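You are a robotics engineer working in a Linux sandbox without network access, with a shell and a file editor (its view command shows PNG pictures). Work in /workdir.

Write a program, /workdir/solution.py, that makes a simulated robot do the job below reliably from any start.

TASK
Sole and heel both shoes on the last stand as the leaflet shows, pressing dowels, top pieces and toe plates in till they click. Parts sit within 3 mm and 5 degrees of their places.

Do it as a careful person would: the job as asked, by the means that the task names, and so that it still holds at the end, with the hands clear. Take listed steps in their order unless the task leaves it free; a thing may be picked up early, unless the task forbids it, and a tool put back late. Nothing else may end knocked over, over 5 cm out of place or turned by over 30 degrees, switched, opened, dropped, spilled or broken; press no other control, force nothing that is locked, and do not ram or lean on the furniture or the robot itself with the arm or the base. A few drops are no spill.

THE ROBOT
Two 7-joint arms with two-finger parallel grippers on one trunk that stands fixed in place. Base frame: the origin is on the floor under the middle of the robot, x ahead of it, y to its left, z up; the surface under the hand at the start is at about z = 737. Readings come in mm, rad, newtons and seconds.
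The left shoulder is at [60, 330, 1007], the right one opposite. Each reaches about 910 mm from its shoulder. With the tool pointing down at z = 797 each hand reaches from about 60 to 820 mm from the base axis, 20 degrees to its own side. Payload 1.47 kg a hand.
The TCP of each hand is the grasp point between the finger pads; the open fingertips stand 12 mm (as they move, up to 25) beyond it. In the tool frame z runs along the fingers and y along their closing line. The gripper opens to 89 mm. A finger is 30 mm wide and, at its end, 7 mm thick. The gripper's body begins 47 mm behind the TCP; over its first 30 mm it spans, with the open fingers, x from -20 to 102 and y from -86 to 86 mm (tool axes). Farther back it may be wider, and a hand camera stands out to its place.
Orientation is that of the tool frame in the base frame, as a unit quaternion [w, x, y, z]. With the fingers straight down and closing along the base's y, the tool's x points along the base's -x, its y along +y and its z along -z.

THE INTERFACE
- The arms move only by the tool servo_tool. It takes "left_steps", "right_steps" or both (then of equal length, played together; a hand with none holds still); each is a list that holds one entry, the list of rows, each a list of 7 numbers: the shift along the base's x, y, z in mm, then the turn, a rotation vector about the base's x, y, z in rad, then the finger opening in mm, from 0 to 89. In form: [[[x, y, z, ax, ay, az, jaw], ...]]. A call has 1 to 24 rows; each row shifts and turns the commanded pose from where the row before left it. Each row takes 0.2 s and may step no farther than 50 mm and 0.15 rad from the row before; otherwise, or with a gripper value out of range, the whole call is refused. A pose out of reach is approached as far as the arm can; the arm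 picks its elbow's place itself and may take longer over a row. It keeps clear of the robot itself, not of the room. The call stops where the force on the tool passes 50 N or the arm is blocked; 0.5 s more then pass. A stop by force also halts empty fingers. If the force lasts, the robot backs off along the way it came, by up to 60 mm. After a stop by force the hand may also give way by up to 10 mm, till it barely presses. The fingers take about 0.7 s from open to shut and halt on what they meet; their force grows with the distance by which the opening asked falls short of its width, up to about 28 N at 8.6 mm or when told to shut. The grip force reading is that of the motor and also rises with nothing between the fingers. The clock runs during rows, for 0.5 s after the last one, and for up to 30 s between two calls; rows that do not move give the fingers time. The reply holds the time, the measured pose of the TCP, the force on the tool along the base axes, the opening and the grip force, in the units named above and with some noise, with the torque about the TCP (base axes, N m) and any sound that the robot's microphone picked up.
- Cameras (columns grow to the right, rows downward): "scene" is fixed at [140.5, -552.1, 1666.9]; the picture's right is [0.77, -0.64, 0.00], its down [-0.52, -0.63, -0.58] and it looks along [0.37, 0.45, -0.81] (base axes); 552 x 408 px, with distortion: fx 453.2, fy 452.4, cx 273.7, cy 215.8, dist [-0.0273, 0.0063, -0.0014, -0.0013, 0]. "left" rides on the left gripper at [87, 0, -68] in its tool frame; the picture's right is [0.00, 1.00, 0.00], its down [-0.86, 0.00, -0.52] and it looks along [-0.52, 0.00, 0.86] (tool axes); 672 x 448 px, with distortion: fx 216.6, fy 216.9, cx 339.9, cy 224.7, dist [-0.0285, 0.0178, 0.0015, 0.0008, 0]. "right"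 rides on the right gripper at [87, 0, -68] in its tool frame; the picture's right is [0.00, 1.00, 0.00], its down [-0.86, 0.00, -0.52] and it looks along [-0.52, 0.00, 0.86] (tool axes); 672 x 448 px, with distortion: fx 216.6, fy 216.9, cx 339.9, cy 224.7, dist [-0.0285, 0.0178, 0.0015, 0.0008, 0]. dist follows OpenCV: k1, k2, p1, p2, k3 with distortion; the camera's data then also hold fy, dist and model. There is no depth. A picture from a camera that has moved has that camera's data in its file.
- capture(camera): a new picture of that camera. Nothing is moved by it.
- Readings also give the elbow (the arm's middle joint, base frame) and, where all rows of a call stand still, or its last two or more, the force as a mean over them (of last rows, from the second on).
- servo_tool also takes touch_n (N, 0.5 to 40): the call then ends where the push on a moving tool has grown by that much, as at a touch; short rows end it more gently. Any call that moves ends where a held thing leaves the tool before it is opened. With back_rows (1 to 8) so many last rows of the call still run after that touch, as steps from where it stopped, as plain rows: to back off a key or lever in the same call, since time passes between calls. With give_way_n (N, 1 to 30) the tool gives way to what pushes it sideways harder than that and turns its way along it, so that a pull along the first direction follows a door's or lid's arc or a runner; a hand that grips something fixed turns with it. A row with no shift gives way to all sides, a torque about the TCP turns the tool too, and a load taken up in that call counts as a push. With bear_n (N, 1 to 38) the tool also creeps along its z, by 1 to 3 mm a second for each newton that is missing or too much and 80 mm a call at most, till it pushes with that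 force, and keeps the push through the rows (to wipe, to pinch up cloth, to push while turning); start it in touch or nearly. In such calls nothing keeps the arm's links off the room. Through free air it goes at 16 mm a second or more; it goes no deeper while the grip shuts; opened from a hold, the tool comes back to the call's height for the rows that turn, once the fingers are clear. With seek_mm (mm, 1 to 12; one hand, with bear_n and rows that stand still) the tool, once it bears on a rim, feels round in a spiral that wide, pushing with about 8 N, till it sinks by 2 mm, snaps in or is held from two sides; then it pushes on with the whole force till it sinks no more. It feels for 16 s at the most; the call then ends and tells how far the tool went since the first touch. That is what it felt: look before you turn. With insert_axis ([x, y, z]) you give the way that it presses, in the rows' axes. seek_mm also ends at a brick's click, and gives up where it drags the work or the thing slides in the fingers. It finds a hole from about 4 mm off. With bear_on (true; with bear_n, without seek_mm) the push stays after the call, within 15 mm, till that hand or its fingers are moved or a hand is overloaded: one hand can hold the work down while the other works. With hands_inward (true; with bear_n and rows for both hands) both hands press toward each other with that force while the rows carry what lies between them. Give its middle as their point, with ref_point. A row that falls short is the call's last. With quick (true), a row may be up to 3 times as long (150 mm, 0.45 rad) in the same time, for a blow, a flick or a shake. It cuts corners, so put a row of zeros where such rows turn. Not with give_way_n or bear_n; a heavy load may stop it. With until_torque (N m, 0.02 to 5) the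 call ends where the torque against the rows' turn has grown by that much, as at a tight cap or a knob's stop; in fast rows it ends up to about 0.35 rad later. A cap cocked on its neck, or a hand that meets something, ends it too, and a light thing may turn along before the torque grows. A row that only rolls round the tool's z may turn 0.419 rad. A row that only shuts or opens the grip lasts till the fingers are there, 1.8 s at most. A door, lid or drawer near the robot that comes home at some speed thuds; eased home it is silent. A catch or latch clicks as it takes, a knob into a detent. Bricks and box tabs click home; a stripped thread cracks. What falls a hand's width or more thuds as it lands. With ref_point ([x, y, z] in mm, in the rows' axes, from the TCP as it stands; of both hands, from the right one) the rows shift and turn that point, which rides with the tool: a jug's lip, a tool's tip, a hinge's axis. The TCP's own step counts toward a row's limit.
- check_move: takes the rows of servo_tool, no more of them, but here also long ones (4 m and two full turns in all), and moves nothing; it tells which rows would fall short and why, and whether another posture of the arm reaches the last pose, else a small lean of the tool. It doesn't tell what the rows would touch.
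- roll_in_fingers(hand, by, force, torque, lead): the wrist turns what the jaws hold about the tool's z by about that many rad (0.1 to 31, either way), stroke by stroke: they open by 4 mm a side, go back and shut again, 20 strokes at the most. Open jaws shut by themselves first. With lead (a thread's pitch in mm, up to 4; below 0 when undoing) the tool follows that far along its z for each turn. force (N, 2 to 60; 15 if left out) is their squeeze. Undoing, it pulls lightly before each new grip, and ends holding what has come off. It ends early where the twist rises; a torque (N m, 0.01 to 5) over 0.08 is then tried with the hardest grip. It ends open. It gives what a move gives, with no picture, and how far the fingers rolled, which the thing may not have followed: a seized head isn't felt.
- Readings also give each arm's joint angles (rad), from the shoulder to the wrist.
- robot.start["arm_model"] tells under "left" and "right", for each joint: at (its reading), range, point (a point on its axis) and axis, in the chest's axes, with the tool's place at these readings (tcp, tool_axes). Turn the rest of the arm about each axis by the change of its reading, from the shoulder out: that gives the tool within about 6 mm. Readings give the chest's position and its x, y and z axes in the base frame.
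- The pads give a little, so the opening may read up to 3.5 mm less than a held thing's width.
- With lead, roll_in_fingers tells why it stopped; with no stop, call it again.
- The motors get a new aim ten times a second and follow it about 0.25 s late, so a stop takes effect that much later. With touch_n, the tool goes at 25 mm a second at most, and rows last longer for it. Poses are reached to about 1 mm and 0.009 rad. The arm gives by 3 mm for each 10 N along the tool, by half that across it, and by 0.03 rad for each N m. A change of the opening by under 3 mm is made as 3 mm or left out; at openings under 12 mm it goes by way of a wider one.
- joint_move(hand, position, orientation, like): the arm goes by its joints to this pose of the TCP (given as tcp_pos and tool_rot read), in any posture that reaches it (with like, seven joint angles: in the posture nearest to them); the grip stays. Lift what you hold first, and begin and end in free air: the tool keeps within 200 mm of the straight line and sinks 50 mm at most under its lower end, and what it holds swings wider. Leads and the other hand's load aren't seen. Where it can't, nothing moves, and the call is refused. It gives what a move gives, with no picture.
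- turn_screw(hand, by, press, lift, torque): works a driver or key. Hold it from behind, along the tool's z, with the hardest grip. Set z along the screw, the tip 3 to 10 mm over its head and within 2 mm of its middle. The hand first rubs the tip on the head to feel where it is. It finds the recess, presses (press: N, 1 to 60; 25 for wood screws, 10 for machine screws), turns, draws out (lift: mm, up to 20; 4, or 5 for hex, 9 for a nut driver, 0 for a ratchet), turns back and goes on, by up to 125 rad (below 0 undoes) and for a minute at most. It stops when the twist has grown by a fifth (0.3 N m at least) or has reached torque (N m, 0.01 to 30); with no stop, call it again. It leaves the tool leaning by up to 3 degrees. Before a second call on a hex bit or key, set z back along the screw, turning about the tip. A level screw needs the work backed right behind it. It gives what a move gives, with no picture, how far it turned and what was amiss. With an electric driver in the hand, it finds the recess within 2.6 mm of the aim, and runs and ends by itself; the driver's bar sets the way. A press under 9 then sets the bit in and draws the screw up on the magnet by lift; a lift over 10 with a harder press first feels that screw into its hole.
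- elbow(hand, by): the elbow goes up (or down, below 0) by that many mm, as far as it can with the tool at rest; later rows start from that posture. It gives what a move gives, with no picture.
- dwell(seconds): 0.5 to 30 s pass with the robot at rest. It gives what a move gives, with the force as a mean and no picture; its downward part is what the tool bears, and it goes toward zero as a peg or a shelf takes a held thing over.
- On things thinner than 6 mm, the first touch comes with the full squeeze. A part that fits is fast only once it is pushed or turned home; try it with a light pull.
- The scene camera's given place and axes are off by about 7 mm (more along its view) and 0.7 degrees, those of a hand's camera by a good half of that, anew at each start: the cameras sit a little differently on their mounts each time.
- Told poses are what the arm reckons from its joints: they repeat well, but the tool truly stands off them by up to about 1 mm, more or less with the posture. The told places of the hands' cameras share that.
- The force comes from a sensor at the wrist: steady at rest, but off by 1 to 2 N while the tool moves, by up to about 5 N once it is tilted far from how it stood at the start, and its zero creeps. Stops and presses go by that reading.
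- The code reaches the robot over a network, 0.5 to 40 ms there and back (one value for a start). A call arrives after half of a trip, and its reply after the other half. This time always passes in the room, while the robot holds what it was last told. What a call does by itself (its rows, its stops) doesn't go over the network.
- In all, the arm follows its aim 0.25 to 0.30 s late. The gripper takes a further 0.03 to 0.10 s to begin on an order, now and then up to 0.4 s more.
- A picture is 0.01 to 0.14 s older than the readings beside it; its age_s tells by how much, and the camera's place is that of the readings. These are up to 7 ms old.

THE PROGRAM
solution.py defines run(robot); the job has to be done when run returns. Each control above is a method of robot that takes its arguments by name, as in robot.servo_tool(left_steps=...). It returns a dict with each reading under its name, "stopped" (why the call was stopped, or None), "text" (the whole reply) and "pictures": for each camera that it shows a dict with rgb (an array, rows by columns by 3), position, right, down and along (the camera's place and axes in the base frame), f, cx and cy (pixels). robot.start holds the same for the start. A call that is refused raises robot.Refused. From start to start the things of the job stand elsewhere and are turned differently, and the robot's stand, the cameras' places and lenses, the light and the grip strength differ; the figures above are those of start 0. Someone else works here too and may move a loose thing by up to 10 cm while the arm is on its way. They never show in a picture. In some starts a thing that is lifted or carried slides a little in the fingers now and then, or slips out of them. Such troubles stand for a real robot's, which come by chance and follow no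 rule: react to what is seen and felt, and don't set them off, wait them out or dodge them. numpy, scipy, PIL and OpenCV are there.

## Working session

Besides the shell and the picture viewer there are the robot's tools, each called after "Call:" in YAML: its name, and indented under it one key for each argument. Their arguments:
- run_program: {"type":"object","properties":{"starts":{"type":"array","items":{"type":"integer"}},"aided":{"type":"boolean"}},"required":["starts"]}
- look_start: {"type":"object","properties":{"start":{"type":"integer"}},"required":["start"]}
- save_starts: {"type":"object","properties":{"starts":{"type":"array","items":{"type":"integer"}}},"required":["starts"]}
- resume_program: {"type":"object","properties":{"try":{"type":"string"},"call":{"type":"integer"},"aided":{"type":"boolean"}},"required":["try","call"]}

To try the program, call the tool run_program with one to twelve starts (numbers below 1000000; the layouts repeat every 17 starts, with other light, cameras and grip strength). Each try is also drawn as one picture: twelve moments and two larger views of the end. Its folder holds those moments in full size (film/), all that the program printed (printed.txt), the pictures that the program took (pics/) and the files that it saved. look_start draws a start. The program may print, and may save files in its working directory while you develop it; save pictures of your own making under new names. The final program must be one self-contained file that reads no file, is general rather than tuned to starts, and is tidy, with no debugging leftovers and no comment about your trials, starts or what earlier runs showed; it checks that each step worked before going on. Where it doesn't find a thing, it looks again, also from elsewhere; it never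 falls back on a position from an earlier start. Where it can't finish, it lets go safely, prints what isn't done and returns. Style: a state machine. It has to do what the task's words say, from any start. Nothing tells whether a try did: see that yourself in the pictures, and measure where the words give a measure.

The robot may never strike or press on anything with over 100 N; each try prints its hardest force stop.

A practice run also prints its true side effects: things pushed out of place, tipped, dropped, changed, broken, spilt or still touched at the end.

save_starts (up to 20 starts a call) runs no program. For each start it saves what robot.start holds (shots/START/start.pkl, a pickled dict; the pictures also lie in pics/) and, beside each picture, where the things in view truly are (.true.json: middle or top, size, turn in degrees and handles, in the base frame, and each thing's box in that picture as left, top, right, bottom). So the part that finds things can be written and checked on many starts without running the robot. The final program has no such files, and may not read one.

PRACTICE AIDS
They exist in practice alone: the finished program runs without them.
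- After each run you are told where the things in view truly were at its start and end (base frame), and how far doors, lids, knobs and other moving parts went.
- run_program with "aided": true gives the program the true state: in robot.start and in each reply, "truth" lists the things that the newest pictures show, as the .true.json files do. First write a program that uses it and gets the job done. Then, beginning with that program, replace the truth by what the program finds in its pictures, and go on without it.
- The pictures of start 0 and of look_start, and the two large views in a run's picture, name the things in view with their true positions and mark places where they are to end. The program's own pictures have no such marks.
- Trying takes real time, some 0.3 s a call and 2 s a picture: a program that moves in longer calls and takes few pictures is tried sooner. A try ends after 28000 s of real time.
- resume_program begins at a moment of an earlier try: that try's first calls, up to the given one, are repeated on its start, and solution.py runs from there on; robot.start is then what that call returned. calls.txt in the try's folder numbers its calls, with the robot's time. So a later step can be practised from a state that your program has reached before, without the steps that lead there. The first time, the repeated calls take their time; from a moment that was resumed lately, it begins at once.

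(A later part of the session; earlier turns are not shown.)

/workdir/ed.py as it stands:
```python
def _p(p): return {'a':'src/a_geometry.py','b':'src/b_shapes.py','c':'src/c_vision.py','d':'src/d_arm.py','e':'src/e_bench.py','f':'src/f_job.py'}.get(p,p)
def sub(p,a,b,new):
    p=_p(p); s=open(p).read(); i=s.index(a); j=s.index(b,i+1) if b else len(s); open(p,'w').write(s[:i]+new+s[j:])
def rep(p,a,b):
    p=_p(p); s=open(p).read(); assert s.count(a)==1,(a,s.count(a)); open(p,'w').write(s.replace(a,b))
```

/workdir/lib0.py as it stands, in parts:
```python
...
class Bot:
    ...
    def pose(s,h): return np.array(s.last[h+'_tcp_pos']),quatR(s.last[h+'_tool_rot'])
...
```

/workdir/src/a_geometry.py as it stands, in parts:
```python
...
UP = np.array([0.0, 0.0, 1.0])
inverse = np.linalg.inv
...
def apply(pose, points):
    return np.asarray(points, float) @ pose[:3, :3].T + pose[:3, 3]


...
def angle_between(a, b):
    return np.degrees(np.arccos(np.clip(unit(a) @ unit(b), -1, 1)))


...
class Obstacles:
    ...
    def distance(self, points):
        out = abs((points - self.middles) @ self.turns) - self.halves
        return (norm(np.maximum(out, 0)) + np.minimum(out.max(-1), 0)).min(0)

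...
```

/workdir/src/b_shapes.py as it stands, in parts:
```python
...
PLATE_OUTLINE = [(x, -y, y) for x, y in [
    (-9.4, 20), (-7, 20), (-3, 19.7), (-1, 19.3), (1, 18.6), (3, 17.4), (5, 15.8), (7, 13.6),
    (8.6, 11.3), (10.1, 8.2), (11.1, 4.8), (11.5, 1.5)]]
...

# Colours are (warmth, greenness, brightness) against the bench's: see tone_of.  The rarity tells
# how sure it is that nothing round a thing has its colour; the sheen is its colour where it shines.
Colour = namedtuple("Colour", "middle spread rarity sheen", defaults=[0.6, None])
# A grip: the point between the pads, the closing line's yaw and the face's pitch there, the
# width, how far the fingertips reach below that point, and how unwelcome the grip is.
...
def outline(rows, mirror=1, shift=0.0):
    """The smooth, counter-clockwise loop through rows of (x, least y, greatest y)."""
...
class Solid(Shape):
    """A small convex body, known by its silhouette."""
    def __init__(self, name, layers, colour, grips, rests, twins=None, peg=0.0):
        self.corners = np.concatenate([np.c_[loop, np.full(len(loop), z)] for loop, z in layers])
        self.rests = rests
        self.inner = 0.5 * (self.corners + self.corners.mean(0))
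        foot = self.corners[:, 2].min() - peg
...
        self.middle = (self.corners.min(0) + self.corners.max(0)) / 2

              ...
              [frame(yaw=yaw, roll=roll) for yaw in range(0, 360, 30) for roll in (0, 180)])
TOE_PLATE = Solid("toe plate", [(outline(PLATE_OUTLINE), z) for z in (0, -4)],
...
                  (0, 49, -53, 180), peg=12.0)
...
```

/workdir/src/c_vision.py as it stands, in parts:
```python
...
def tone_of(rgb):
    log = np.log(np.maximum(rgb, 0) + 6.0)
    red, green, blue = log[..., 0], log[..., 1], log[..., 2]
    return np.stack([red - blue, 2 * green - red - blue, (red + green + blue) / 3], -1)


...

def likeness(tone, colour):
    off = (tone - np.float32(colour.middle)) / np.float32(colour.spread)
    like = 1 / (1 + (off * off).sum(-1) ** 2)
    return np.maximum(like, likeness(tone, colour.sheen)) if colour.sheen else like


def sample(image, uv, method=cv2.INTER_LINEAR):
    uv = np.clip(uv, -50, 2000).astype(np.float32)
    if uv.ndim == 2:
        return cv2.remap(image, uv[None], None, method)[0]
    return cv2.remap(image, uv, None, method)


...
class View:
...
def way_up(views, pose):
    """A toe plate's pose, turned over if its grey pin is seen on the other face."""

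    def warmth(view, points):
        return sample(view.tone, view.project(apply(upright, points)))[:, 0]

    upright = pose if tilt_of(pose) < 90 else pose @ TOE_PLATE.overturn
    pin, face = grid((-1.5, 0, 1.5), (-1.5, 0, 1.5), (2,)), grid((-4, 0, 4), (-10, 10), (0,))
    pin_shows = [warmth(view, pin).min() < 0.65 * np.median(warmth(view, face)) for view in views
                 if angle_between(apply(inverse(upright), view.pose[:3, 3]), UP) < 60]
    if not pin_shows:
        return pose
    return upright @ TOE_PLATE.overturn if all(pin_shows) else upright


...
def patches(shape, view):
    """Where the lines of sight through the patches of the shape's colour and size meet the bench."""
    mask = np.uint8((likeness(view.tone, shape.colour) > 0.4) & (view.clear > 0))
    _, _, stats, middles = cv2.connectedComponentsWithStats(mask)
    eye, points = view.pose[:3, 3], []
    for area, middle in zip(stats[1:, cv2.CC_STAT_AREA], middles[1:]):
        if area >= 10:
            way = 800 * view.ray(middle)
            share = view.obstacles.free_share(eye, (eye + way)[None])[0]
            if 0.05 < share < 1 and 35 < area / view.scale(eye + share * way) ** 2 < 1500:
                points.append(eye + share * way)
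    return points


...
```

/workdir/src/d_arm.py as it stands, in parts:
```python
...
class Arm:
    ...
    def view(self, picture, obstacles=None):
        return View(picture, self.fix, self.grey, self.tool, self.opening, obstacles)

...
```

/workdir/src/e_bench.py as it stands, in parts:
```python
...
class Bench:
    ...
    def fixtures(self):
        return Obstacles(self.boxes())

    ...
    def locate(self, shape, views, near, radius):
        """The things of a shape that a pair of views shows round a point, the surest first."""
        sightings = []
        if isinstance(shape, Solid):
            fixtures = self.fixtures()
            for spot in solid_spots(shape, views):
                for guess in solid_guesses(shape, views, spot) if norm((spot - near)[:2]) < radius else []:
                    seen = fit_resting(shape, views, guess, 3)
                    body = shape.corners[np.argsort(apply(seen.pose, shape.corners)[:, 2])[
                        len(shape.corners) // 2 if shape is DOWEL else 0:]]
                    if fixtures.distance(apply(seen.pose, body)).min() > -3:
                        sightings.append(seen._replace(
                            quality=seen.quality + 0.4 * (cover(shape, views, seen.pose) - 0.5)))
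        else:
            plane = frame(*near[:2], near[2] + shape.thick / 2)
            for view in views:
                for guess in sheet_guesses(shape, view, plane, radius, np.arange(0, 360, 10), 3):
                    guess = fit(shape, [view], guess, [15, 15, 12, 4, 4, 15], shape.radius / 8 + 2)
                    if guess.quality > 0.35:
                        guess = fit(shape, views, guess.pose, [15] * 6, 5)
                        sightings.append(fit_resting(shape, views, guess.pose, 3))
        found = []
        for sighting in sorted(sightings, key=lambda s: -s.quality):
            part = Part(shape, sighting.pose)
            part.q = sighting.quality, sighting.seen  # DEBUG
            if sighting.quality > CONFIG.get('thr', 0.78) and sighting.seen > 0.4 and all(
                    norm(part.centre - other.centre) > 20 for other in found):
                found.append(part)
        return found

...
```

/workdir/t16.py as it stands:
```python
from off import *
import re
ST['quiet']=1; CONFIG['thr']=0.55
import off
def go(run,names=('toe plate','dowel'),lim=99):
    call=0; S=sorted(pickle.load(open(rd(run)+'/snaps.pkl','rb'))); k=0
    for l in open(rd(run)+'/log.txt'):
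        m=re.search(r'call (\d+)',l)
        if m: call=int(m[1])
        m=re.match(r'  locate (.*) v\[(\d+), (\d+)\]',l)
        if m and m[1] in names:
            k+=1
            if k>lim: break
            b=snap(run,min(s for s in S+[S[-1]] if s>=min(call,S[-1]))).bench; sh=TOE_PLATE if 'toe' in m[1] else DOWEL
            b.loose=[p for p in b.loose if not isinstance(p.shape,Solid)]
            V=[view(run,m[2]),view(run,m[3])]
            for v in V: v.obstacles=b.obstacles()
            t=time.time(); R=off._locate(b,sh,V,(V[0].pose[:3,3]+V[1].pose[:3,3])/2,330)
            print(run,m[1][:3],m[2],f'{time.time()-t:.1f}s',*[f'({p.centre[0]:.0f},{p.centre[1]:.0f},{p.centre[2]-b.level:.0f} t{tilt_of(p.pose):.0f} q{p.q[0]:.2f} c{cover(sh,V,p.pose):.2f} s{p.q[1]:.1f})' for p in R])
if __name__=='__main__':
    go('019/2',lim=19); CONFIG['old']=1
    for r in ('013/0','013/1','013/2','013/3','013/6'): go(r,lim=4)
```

View /workdir/v/a.png

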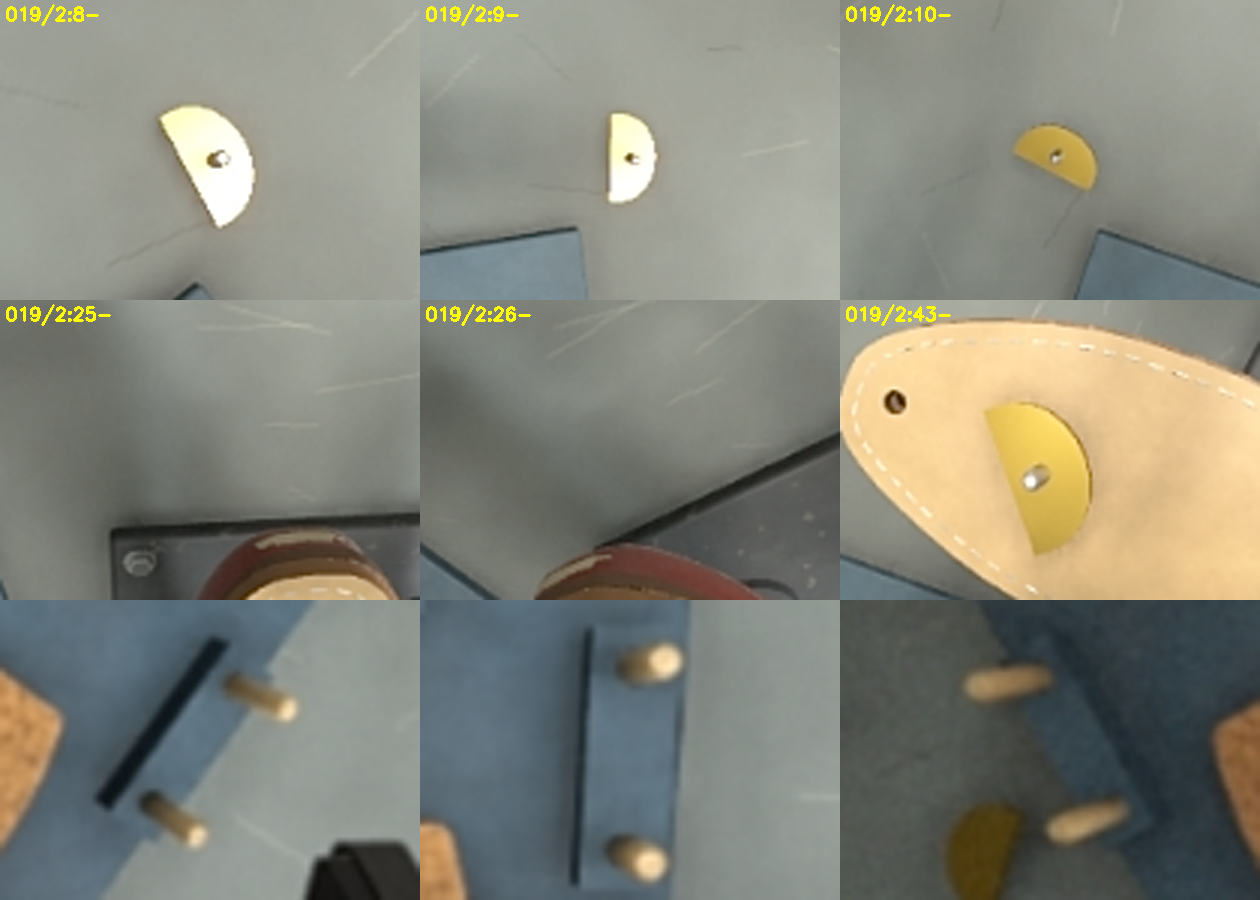

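```bash
cd /workdir && python3 - <<'E'
from ed import *
sub('c','def likeness','def sample','''def likeness(tone, colour):
    off = (tone - np.float32(colour.middle)) / np.float32(colour.spread)
    like = 1 / (1 + (off * off).sum(-1) ** 2)
    return np.max([like] + [likeness(tone, sheen) for sheen in colour.sheens], 0)


''')
sub('b','# Colours are','# A grip:','''# Colours are (warmth, greenness, brightness) against the bench's: see tone_of.  The rarity tells
# how sure it is that nothing round a thing has its colour; sheens are its colours where it shines.
Colour = namedtuple("Colour", "middle spread rarity sheens", defaults=[0.6, ()])
''')
rep('b','''TOE_PLATE = Solid("toe plate", [(outline(PLATE_OUTLINE), z) for z in (0, -4)],
                  Colour((1.2, 0.62, 0.1), (0.6, 0.36, 1.5), 1.0, Colour((0.5, 0.38, 0.7), (0.25, 0.12, 0.5))),
''','''BRASS = Colour((1.2, 0.62, 0.1), (0.6, 0.36, 1.5), 1.0,
               [Colour((0.5, 0.38, 0.8), (0.25, 0.14, 0.6)), Colour((0.12, 0.05, 1.1), (0.2, 0.2, 0.45))])
TOE_PLATE = Solid("toe plate", [(outline(PLATE_OUTLINE), z) for z in (0, -4)], BRASS,
''')
rep('b','''        self.inner = 0.5 * (self.corners''','''        self.core = np.c_[self.corners[:, :2], self.corners[:, 2].clip(-4, 4)]    # never inside a hole
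        self.inner = 0.5 * (self.corners''')
rep('c','mask = np.uint8((likeness(view.tone, shape.colour) > 0.4)','mask = np.uint8((likeness(view.tone, shape.colour._replace(sheens=())) > 0.4)')
sub('e','                    body = shape.corners','                        sightings.append(seen._replace','''                    if fixtures.distance(apply(seen.pose, shape.core)).min() > -3:
''')
sub('c','    pin_shows = [','    if not pin_shows','''    faces = [(view, np.median(warmth(view, face))) for view in views
             if angle_between(apply(inverse(upright), view.pose[:3, 3]), UP) < 60]
    pin_shows = [warmth(view, pin).min() < 0.65 * brass for view, brass in faces if brass > 0.7]
''')
E
python3 t16.py | cut -c5-
```

```text
019/2 toe 3 0.7s (717,132,6 t161 q1.07 c0.78 s1.0)
019/2 toe 7 0.3s (717,131,4 t158 q1.04 c0.70 s1.0)
019/2 toe 9 0.5s (717,131,4 t180 q1.03 c0.64 s1.0)
019/2 toe 11 0.7s
019/2 toe 13 4.9s
019/2 toe 15 6.9s
019/2 toe 17 5.4s
019/2 toe 19 0.7s (717,132,6 t160 q1.07 c0.79 s1.0)
019/2 toe 23 1.5s (611,-103,148 t0 q0.99 c0.72 s1.0) (560,22,149 t173 q0.99 c0.74 s1.0)
019/2 toe 25 1.2s (559,22,148 t0 q0.72 c0.48 s1.0)
019/2 toe 27 1.1s (561,22,149 t4 q0.72 c0.31 s1.0)
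019/2 toe 29 4.5s
019/2 toe 31 0.0s
019/2 toe 33 0.2s
019/2 toe 35 0.8s
019/2 toe 37 4.4s
019/2 toe 39 6.7s
019/2 toe 41 5.6s
019/2 toe 43 0.9s (559,22,148 t180 q1.03 c0.74 s1.0)
013/0 toe 5 0.5s (600,500,15 t0 q1.02 c0.69 s1.0)
013/0 dow 5 0.9s (629,438,31 t0 q1.09 c0.83 s0.6) (584,442,31 t0 q1.06 c0.79 s0.6) (546,367,28 t0 q0.63 c0.21 s0.7)
013/0 toe 11 0.7s (608,-422,10 t49 q0.80 c0.30 s1.0)
013/0 dow 11 3.4s (516,-393,29 t0 q0.92 c0.55 s0.6) (471,-390,29 t0 q0.86 c0.57 s0.6)
013/1 toe 5 0.5s (490,287,21 t0 q1.06 c0.70 s1.0)
013/1 dow 5 1.1s (482,514,27 t0 q1.07 c0.79 s0.6) (528,517,26 t3 q1.06 c0.82 s0.6)
013/1 toe 11 0.8s (362,-416,15 t0 q1.00 c0.60 s0.8)
013/1 dow 11 3.6s (483,-320,29 t0 q0.93 c0.47 s0.6) (438,-321,29 t0 q0.84 c0.54 s0.6) (651,-368,69 t90 q0.71 c0.26 s0.5) (652,-344,78 t90 q0.67 c0.18 s0.5)
013/2 toe 5 0.5s (670,56,15 t0 q1.00 c0.69 s0.8)
013/2 dow 5 0.8s (551,430,32 t0 q1.08 c0.82 s0.7) (506,423,30 t0 q1.02 c0.76 s0.4)
013/2 toe 11 0.8s (636,-528,10 t49 q0.89 c0.37 s1.0)
013/2 dow 11 3.1s (538,-508,29 t0 q0.95 c0.64 s0.6) (583,-501,30 t2 q0.94 c0.55 s0.6) (744,-162,146 t90 q0.62 c0.25 s0.5)
013/3 toe 5 0.5s (622,142,14 t0 q1.06 c0.72 s1.0)
013/3 dow 5 0.9s (550,507,30 t0 q1.08 c0.82 s0.7) (507,492,29 t0 q1.08 c0.80 s0.6)
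013/3 toe 11 0.5s (444,-496,16 t0 q0.95 c0.53 s1.0)
013/3 dow 11 3.1s (588,-396,29 t0 q0.94 c0.58 s0.6) (633,-390,30 t0 q0.86 c0.54 s0.7) (758,-350,70 t11 q0.64 c0.17 s0.5)
013/6 toe 5 0.7s (578,624,8 t0 q0.98 c0.59 s0.7)
013/6 dow 5 0.8s (668,552,29 t0 q1.09 c0.83 s0.6) (624,545,30 t0 q1.07 c0.80 s0.6)
013/6 toe 11 0.5s (820,110,6 t0 q0.87 c0.34 s0.5)
013/6 dow 11 2.8s (735,-308,30 t0 q0.90 c0.46 s0.6) (690,-309,30 t0 q0.84 c0.46 s0.6) (906,-289,67 t91 q0.67 c0.21 s0.5) (900,-260,84 t88 q0.60 c0.23 s0.5)
```

```bash
cd /workdir && wc -l src/*.py && cat src/a_geometry.py src/b_shapes.py
```

```text
  115 src/a_geometry.py
  237 src/b_shapes.py
  350 src/c_vision.py
  199 src/d_arm.py
  252 src/e_bench.py
  506 src/f_job.py
 1659 total
"""Sole and heel the two shoes on the last stand, step by step as the leaflet shows.

Each hand first calibrates its camera on the shoes and surveys its half of the bench.  A state
machine then takes every part through find, grasp, carry, insert, press and verify.  Parts are
found by fitting their outlines to colour edges in the hand cameras' pictures.
Lengths are in mm, angles in degrees, poses are 4 x 4 matrices in the base frame.
"""
import contextlib
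import functools
import itertools
from collections import namedtuple

import cv2
import numpy as np
from scipy.interpolate import PchipInterpolator
from scipy.spatial.transform import Rotation

# ---------------------------------------------------------------- poses

UP = np.array([0.0, 0.0, 1.0])
inverse = np.linalg.inv


def norm(v):
    return np.linalg.norm(v, axis=-1)


def unit(v):
    return v / (norm(v)[..., None] + 1e-12)


def turn_matrix(vector):
    return cv2.Rodrigues(np.radians(np.asarray(vector, float)))[0]


def turn_vector(matrix):
    return np.degrees(Rotation.from_matrix(matrix[:3, :3]).as_rotvec())


def pose_of(rotation, position):
    pose = np.eye(4)
    pose[:3, :3], pose[:3, 3] = rotation, position
    return pose


def frame(x=0.0, y=0.0, z=0.0, yaw=0.0, pitch=0.0, roll=0.0):
    rotation = turn_matrix([0, 0, yaw]) @ turn_matrix([0, pitch, 0]) @ turn_matrix([roll, 0, 0])
    return pose_of(rotation, [x, y, z])


def apply(pose, points):
    return np.asarray(points, float) @ pose[:3, :3].T + pose[:3, 3]


def shifted(pose, shift):
    return pose_of(pose[:3, :3], pose[:3, 3] + shift)


def turned(pose, vector, about):
    rotation = turn_matrix(vector)
    return pose_of(rotation, about - rotation @ about) @ pose


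def blend(a, b, share):
    rotation = turn_matrix(share * turn_vector(b @ inverse(a))) @ a[:3, :3]
    return pose_of(rotation, a[:3, 3] + share * (b[:3, 3] - a[:3, 3]))


def angle_between(a, b):
    return np.degrees(np.arccos(np.clip(unit(a) @ unit(b), -1, 1)))


def swing(a, b):
    """The shortest turn that takes direction a to direction b."""
    return unit(np.cross(a, b)) * angle_between(a, b)


def yaw_of(pose):
    return np.degrees(np.arctan2(pose[1, 0], pose[0, 0]))


def tilt_of(pose):
    return angle_between(pose[:3, 2], UP)


def grid(*axes):
    return np.array(list(itertools.product(*axes)), float)


def box(pose, a, b):
    """The box between two corners, given in the axes of a pose: its own pose and half sizes."""
    a, b = np.array(a, float), np.array(b, float)
    return pose_of(pose[:3, :3], apply(pose, (a + b) / 2)), abs(b - a) / 2


class Obstacles:
    """Boxes that the hand keeps clear of and that the camera can't see through."""

    def __init__(self, boxes):
        poses, halves = map(np.array, zip(*boxes))
        self.turns, self.middles, self.halves = poses[:, :3, :3], poses[:, None, :3, 3], halves[:, None]

    def distance(self, points):
        out = abs((points - self.middles) @ self.turns) - self.halves
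        return (norm(np.maximum(out, 0)) + np.minimum(out.max(-1), 0)).min(0)

    def free_share(self, eye, points):
        """What share of the way from the eye to each point is free; the boxes count as a little smaller."""
        start = (eye - self.middles) @ self.turns
        way = (points - eye) @ self.turns + 1e-9
        middle, half = -start / way, np.maximum(self.halves - 2, 0.1) / abs(way)
        enters, leaves = (middle - half).max(-1), (middle + half).min(-1)
        return np.where((enters < leaves) & (leaves > 0), enters, 1).clip(0, 1).min(0)


# ---------------------------------------------------------------- the things of the job
# A shoe's axes: origin in its rear heel hole, x to the toe, z up.  Outlines are those of the
# right-hand shoe, as rows of (x, least y, greatest y); the left-hand shoe is its mirror image.

SOLE_OUTLINE = [
    (-20.6, -3, 3), (-20, -6.6, 6.6), (-19, -9.2, 9.4), (-17, -12.1, 12.2), (-14, -14.7, 14.8),
    (-10, -17, 17.1), (-5, -19.2, 19.3), (0, -20.8, 21), (10, -23.2, 23.5), (20, -24.6, 25.4),
    (30, -25.4, 26.8), (40, -25.4, 27.6), (50, -24.8, 28), (60, -24, 28.1), (70, -23.6, 28.6),
    (80, -24.4, 29.9), (90, -26.5, 31.9), (100, -29.8, 34.7), (110, -33.3, 37.1),
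    (120, -36.3, 38.6), (130, -38.1, 39), (140, -38.9, 38.6), (150, -39.1, 37.5),
    (160, -38.8, 36.2), (170, -37.6, 33.9), (180, -35.7, 30.7), (190, -33.1, 26.8),
    (200, -29.9, 22.2), (210, -25.8, 16.5), (216, -22.5, 12.1), (220, -19.3, 8.3),
    (222, -16.7, 5.5), (223.5, -13.7, 1.7), (224.4, -8.5, -3)]
CORK_OUTLINE = [
    (130.9, -22.5, 22.8), (132, -24.2, 24.7), (133, -25.1, 25.5), (135, -25.7, 26.2),
    (140, -26.2, 26), (147, -26.4, 25.4), (154, -26.4, 24.4), (161, -26, 23.2), (168, -25.2, 21.4),
    (175, -23.9, 19.3), (182, -22, 16.5), (188, -20.3, 14.1), (191, -19, 12.5), (192, -18.1, 11.6),
    (193, -16, 9.5)]
HEEL_OUTLINE = [(x, -y, y) for x, y in [
    (-18.1, 1.5), (-17.5, 5), (-16, 9), (-14, 12.1), (-11, 15.2), (-7, 17.8), (-2, 19.8), (4, 21.6),
    (12, 23.3), (20, 24.6), (28, 25.7), (36, 26.5), (43, 27), (45, 26.5), (46, 25)]]
PLATE_OUTLINE = [(x, -y, y) for x, y in [
    (-9.4, 20), (-7, 20), (-3, 19.7), (-1, 19.3), (1, 18.6), (3, 17.4), (5, 15.8), (7, 13.6),
    (8.6, 11.3), (10.1, 8.2), (11.1, 4.8), (11.5, 1.5)]]
DOWEL_HOLES = (0.0, 30.0)
TOE_HOLE = (209.0, -4.1)
WAIST = (51.0, 125.0)                     # the shoe rises between these two x
RISE = 15.0
SLOPE = np.degrees(np.arctan2(RISE, WAIST[1] - WAIST[0]))
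SHOE_SPACING = 120.0
SHOE_HEIGHT = 124.5                       # heel seat over the bench
RAIL_HEIGHT = 18.0
MIRROR = {"right": 1, "left": -1}

# Colours are (warmth, greenness, brightness) against the bench's: see tone_of.  The rarity tells
# how sure it is that nothing round a thing has its colour; sheens are its colours where it shines.
Colour = namedtuple("Colour", "middle spread rarity sheens", defaults=[0.6, ()])
# A grip: the point between the pads, the closing line's yaw and the face's pitch there, the
# width, how far the fingertips reach below that point, and how unwelcome the grip is.
Grip = namedtuple("Grip", "at yaw pitch width bite cost")


def rise(x):
    return np.interp(x, WAIST, (0.0, RISE))


def outline(rows, mirror=1, shift=0.0):
    """The smooth, counter-clockwise loop through rows of (x, least y, greatest y)."""
    rows = np.array(rows, float)
    x = np.interp(np.arange(0, len(rows) - 0.9, 1 / 3), np.arange(len(rows)), rows[:, 0])
    y = PchipInterpolator(rows[:, 0], rows[:, 1:])(x)
    loop = np.r_[np.c_[x, y[:, 0]], np.c_[x, y[:, 1]][::-1]]
    return (loop * [1, mirror] + [0, shift])[::mirror]


def rectangle(x0, x1, y0, y1):
    return np.array([[x0, y0], [x1, y0], [x1, y1], [x0, y1]], float)


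def circle(x, y, radius, count=24):
    angle = np.linspace(0, 2 * np.pi, count, endpoint=False)
    return np.c_[x + radius * np.cos(angle), y + radius * np.sin(angle)]


def along_loop(loop, step, least, carried=None):
    """Evenly spaced points of a loop (or of values carried along it) and its outward normals."""
    sides = np.roll(loop, -1, 0) - loop
    lengths = norm(sides) + 1e-9
    ends = np.cumsum(lengths)
    count = int(max(least, ends[-1] / step))
    at = (np.arange(count) + 0.5) * ends[-1] / count
    i = np.searchsorted(ends, at)
    share = ((at - ends[i]) / lengths[i] + 1)[:, None]
    values = loop if carried is None else carried
    points = values[i] + share * (np.roll(values, -1, 0)[i] - values[i])
    return points, unit(np.c_[sides[i, 1], -sides[i, 0]])


def grown(loop, by):
    points, normals = along_loop(loop, 1.0, 12)
    return points + by * normals


def sole_boxes(pose, depths, waist=31):
    """Boxes round a sole, or round a shoe, that reach these depths under heel, waist, ball and toe."""
    slope = pose @ frame(WAIST[0], pitch=-SLOPE)
    return [box(pose, (-21, -28, 0), (WAIST[0], 28, -depths[0])),
            box(slope, (0, -waist, 0), (40, waist, -depths[1])),
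            box(slope, (40, -39, 0), (76, 39, -depths[1])),
            box(pose, (WAIST[1], -39, RISE), (175, 39, RISE - depths[2])),
            box(pose, (175, -35, RISE), (224, 35, RISE - depths[3]))]


class Shape:
    """What is known of a thing's form and colour, in its own axes.

    twins are the turns that leave it as it is; rests are the pitches at which it can lie.
    """

    def __init__(self, name, cloud, thick, colour, grips, twins):
        self.name, self.cloud, self.thick, self.colour, self.grips = name, cloud, thick, colour, grips
        self.twins = twins or [np.eye(4)]
        self.low, self.high = cloud.min(0), cloud.max(0)
        self.middle = (self.low + self.high) / 2
        self.radius = norm(cloud - self.middle).max()
        self.overturn = frame(z=-thick, roll=180)

    def centre(self, pose):
        return apply(pose, self.middle)

    def boxes(self, pose):
        return [box(pose, self.low, self.high)]

    def twin_near(self, pose, other):
        return max((pose @ twin for twin in self.twins), key=lambda p: np.sum(p[:3, :3] * other[:3, :3]))


class Sheet(Shape):
    """A flat or bent sheet, known by the edges of its upper face."""

    rests = (0, 180)

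    def __init__(self, name, loops, holes, thick, colour, grips=(), twins=None, bent=False, step=2.0):
        self.loops, self.holes, self.bent = loops, holes, bent
        height = rise if bent else np.zeros_like
        samples = [along_loop(loop, step, 10) for loop in loops + [h[::-1] for h in holes]]
        flat, normal = (np.concatenate(s) for s in zip(*samples))

        def lifted(xy):
            return np.c_[xy, height(xy[:, 0])]

        self.rim = lifted(flat)
        self.ahead = lifted(flat + 0.2 * np.c_[-normal[:, 1], normal[:, 0]])
        self.inner = lifted(flat - 2.5 * normal)
        super().__init__(name, np.r_[self.rim, self.rim - thick * UP], thick, colour, grips, twins)

    def boxes(self, pose):
        return sole_boxes(pose, [self.thick] * 4) if self.bent else super().boxes(pose)

    def contour(self, view, pose):
        """The rim's points, their outward normals in the picture, and how wide the wall shows there."""
        rim, ahead, inner, foot = view.project(
            apply(pose, [self.rim, self.ahead, self.inner, self.rim - self.thick * UP]))
        normal = unit(ahead - rim)[:, ::-1] * [1, -1]
        normal *= np.sign(((rim - inner) * normal).sum(1))[:, None]
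        return self.rim, normal, np.clip(((foot - rim) * normal).sum(1), 0, 20)


class Solid(Shape):
    """A small convex body, known by its silhouette."""

    def __init__(self, name, layers, colour, grips, rests, twins=None, peg=0.0):
        self.corners = np.concatenate([np.c_[loop, np.full(len(loop), z)] for loop, z in layers])
        self.rests = rests
        self.core = np.c_[self.corners[:, :2], self.corners[:, 2].clip(-4, 4)]    # never inside a hole
        self.inner = 0.5 * (self.corners + self.corners.mean(0))
        foot = self.corners[:, 2].min() - peg
        super().__init__(name, np.r_[[foot * UP], self.corners], np.ptp(self.corners[:, 2]), colour, grips, twins)
        self.middle = (self.corners.min(0) + self.corners.max(0)) / 2

    def contour(self, view, pose):
        seen = view.project(apply(pose, self.corners))
        hull = cv2.convexHull(seen.astype(np.float32), returnPoints=False)[:, 0]
        points, normal = along_loop(seen[hull], np.inf, 64, self.corners[hull])
        return points, normal, np.zeros(len(points))


def shoes_shape(places):
    """The bare undersides of the shoes at these places: pairs of mirror and y."""
    loops, holes = [], []
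    for mirror, y in places:
        loops.append(grown(outline(SOLE_OUTLINE, mirror, y), -0.15))
        holes += [circle(x, y, 4.05) for x in DOWEL_HOLES]
        holes += [circle(TOE_HOLE[0], y + mirror * TOE_HOLE[1], 2.8),
                  rectangle(53.1, 120.9, y - 8.25, y + 8.25),
                  grown(outline(CORK_OUTLINE, mirror, y), 0.65)]
    return Sheet("shoes", loops, holes, 4.0, Colour((0.78, -0.03, 0.1), (0.2, 0.12, 0.8)),
                 bent=True, step=2.0 * len(places))


def sole_shape(mirror):
    holes = HEEL_HOLES + [circle(TOE_HOLE[0], mirror * TOE_HOLE[1], 2.9)]
    grips = [Grip((68, mirror * 2.7, rise(68)), 90, -SLOPE, 54.5, 5.6, 0),
             Grip((138, 0, RISE), 90, 0, 77.8, 5.6, 30)]
    return Sheet("sole", [grown(outline(SOLE_OUTLINE, mirror), 0.1)], holes, 5.0,
                 Colour((0.63, 0.08, 0.4), (0.15, 0.1, 0.7)), grips, bent=True, step=3.0)


def cork_shape(mirror):
    grips = [Grip((162, mirror * -3.0, 0), 0, 0, 62.2, 4.6, 0),
             Grip((147, mirror * -0.5, 0), 90, 0, 52.0, 4.6, 25)]
    return Sheet("cork filler", [outline(CORK_OUTLINE, mirror)], [], 4.0,
                 Colour((0.78, 0.07, 0.15), (0.16, 0.1, 0.7)), grips)


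HEEL_HOLES = [circle(x, 0, 4.2) for x in DOWEL_HOLES]
HEEL_GRIPS = [Grip((14, 0, 0), 0, 0, 64.0, 6.0, 0), Grip((36, 0, 0), 90, 0, 53.5, 6.0, 35)]
STAND = shoes_shape([(mirror, -mirror * SHOE_SPACING / 2) for mirror in MIRROR.values()])
SHOES = {side: shoes_shape([(mirror, 0.0)]) for side, mirror in MIRROR.items()}
SOLES = {side: sole_shape(mirror) for side, mirror in MIRROR.items()}
CORKS = {side: cork_shape(mirror) for side, mirror in MIRROR.items()}
SHANK = Sheet("shank", [rectangle(-33.0, 33.0, -7.0, 7.0)], [], 3.5,
              Colour((-0.04, -0.07, 0.2), (0.14, 0.09, 1.2)), [Grip((0, 0, 0), 90, 0, 14.5, 3.8, 0)],
              [frame(), frame(yaw=180)])
DARK_LIFT = Sheet("dark lift", [outline(HEEL_OUTLINE)], HEEL_HOLES, 6.0,
                  Colour((0.55, -0.2, -0.4), (0.24, 0.11, 0.7)), HEEL_GRIPS)
PALE_LIFT = Sheet("pale lift", [outline(HEEL_OUTLINE)], HEEL_HOLES, 6.0,
                  Colour((0.36, 0.09, 0.6), (0.15, 0.1, 0.7)), HEEL_GRIPS)
TOP_PIECE = Sheet("top piece", [outline(HEEL_OUTLINE)], [], 9.0,
                  Colour((-0.03, -0.08, -0.55), (0.13, 0.08, 0.7)), HEEL_GRIPS)
DOWEL = Solid("dowel", [(circle(0, 0, r), z) for r, z in ((2.6, 20), (4, 18.5), (4, -18.5), (2.6, -20))],
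              Colour((0.52, 0.06, 0.1), (0.22, 0.13, 0.9)),
              [Grip((0, 0, 20), 90, 0, 8.0, 16.0, 0), Grip((4, 0, 12), 90, 90, 8.0, 7.2, 20)],
              (0, 90, 180, 270),
              [frame(yaw=yaw, roll=roll) for yaw in range(0, 360, 30) for roll in (0, 180)])
BRASS = Colour((1.2, 0.62, 0.1), (0.6, 0.36, 1.5), 1.0,
               [Colour((0.5, 0.38, 0.8), (0.25, 0.14, 0.6)), Colour((0.12, 0.05, 1.1), (0.2, 0.2, 0.45))])
TOE_PLATE = Solid("toe plate", [(outline(PLATE_OUTLINE), z) for z in (0, -4)], BRASS,
                  [Grip((-5, 0, 0), 90, 0, 40.0, 6.0, 5), Grip((1, 0, 0), 0, 0, 20.9, 6.0, 0)],
                  (0, 49, -53, 180), peg=12.0)
# The right-hand mat, its rests and its holders: x from, x to, y from, y to, height over the bench.
MAT_BLOCKS = [(-155, 155, -155, 155, 8), (-106, -66, 96, 120, 18), (33, 93, 96, 120, 33),
              (-140, 130, -4, 20, 18), (-140, 30, -92, -68, 18), (-92, -84, -150, -134, 18),
              (-48, -40, -150, -134, 18), (15, 85, -150, -130, 24), (88, 106, -89, -71, 22)]
LEAFLET = Sheet("leaflet", [rectangle(0, 315, -210, 210)], [], 0.0,
                Colour((0.03, -0.09, 0.85), (0.15, 0.1, 0.4)), step=10.0)
LEAFLET_LEAN = -60.0


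def mat_places(side):
    """The shapes that a mat is made for, each with its pose there."""
    places = [(SHANK, -65.7, -142.5, 21.5), (CORKS[side], -159.7, -79, 22), (DOWEL, 27.5, -140, 30),
              (DOWEL, 72.5, -140, 30), (SOLES[side], -102.3, 108, 23), (DARK_LIFT, -115.3, 8, 24),
              (DARK_LIFT, -15.2, 8, 24), (PALE_LIFT, 85, 8, 24), (TOP_PIECE, -115.3, -80, 27)]
    return [(shape, frame(x, MIRROR[side] * y, z)) for shape, x, y, z in places]
```

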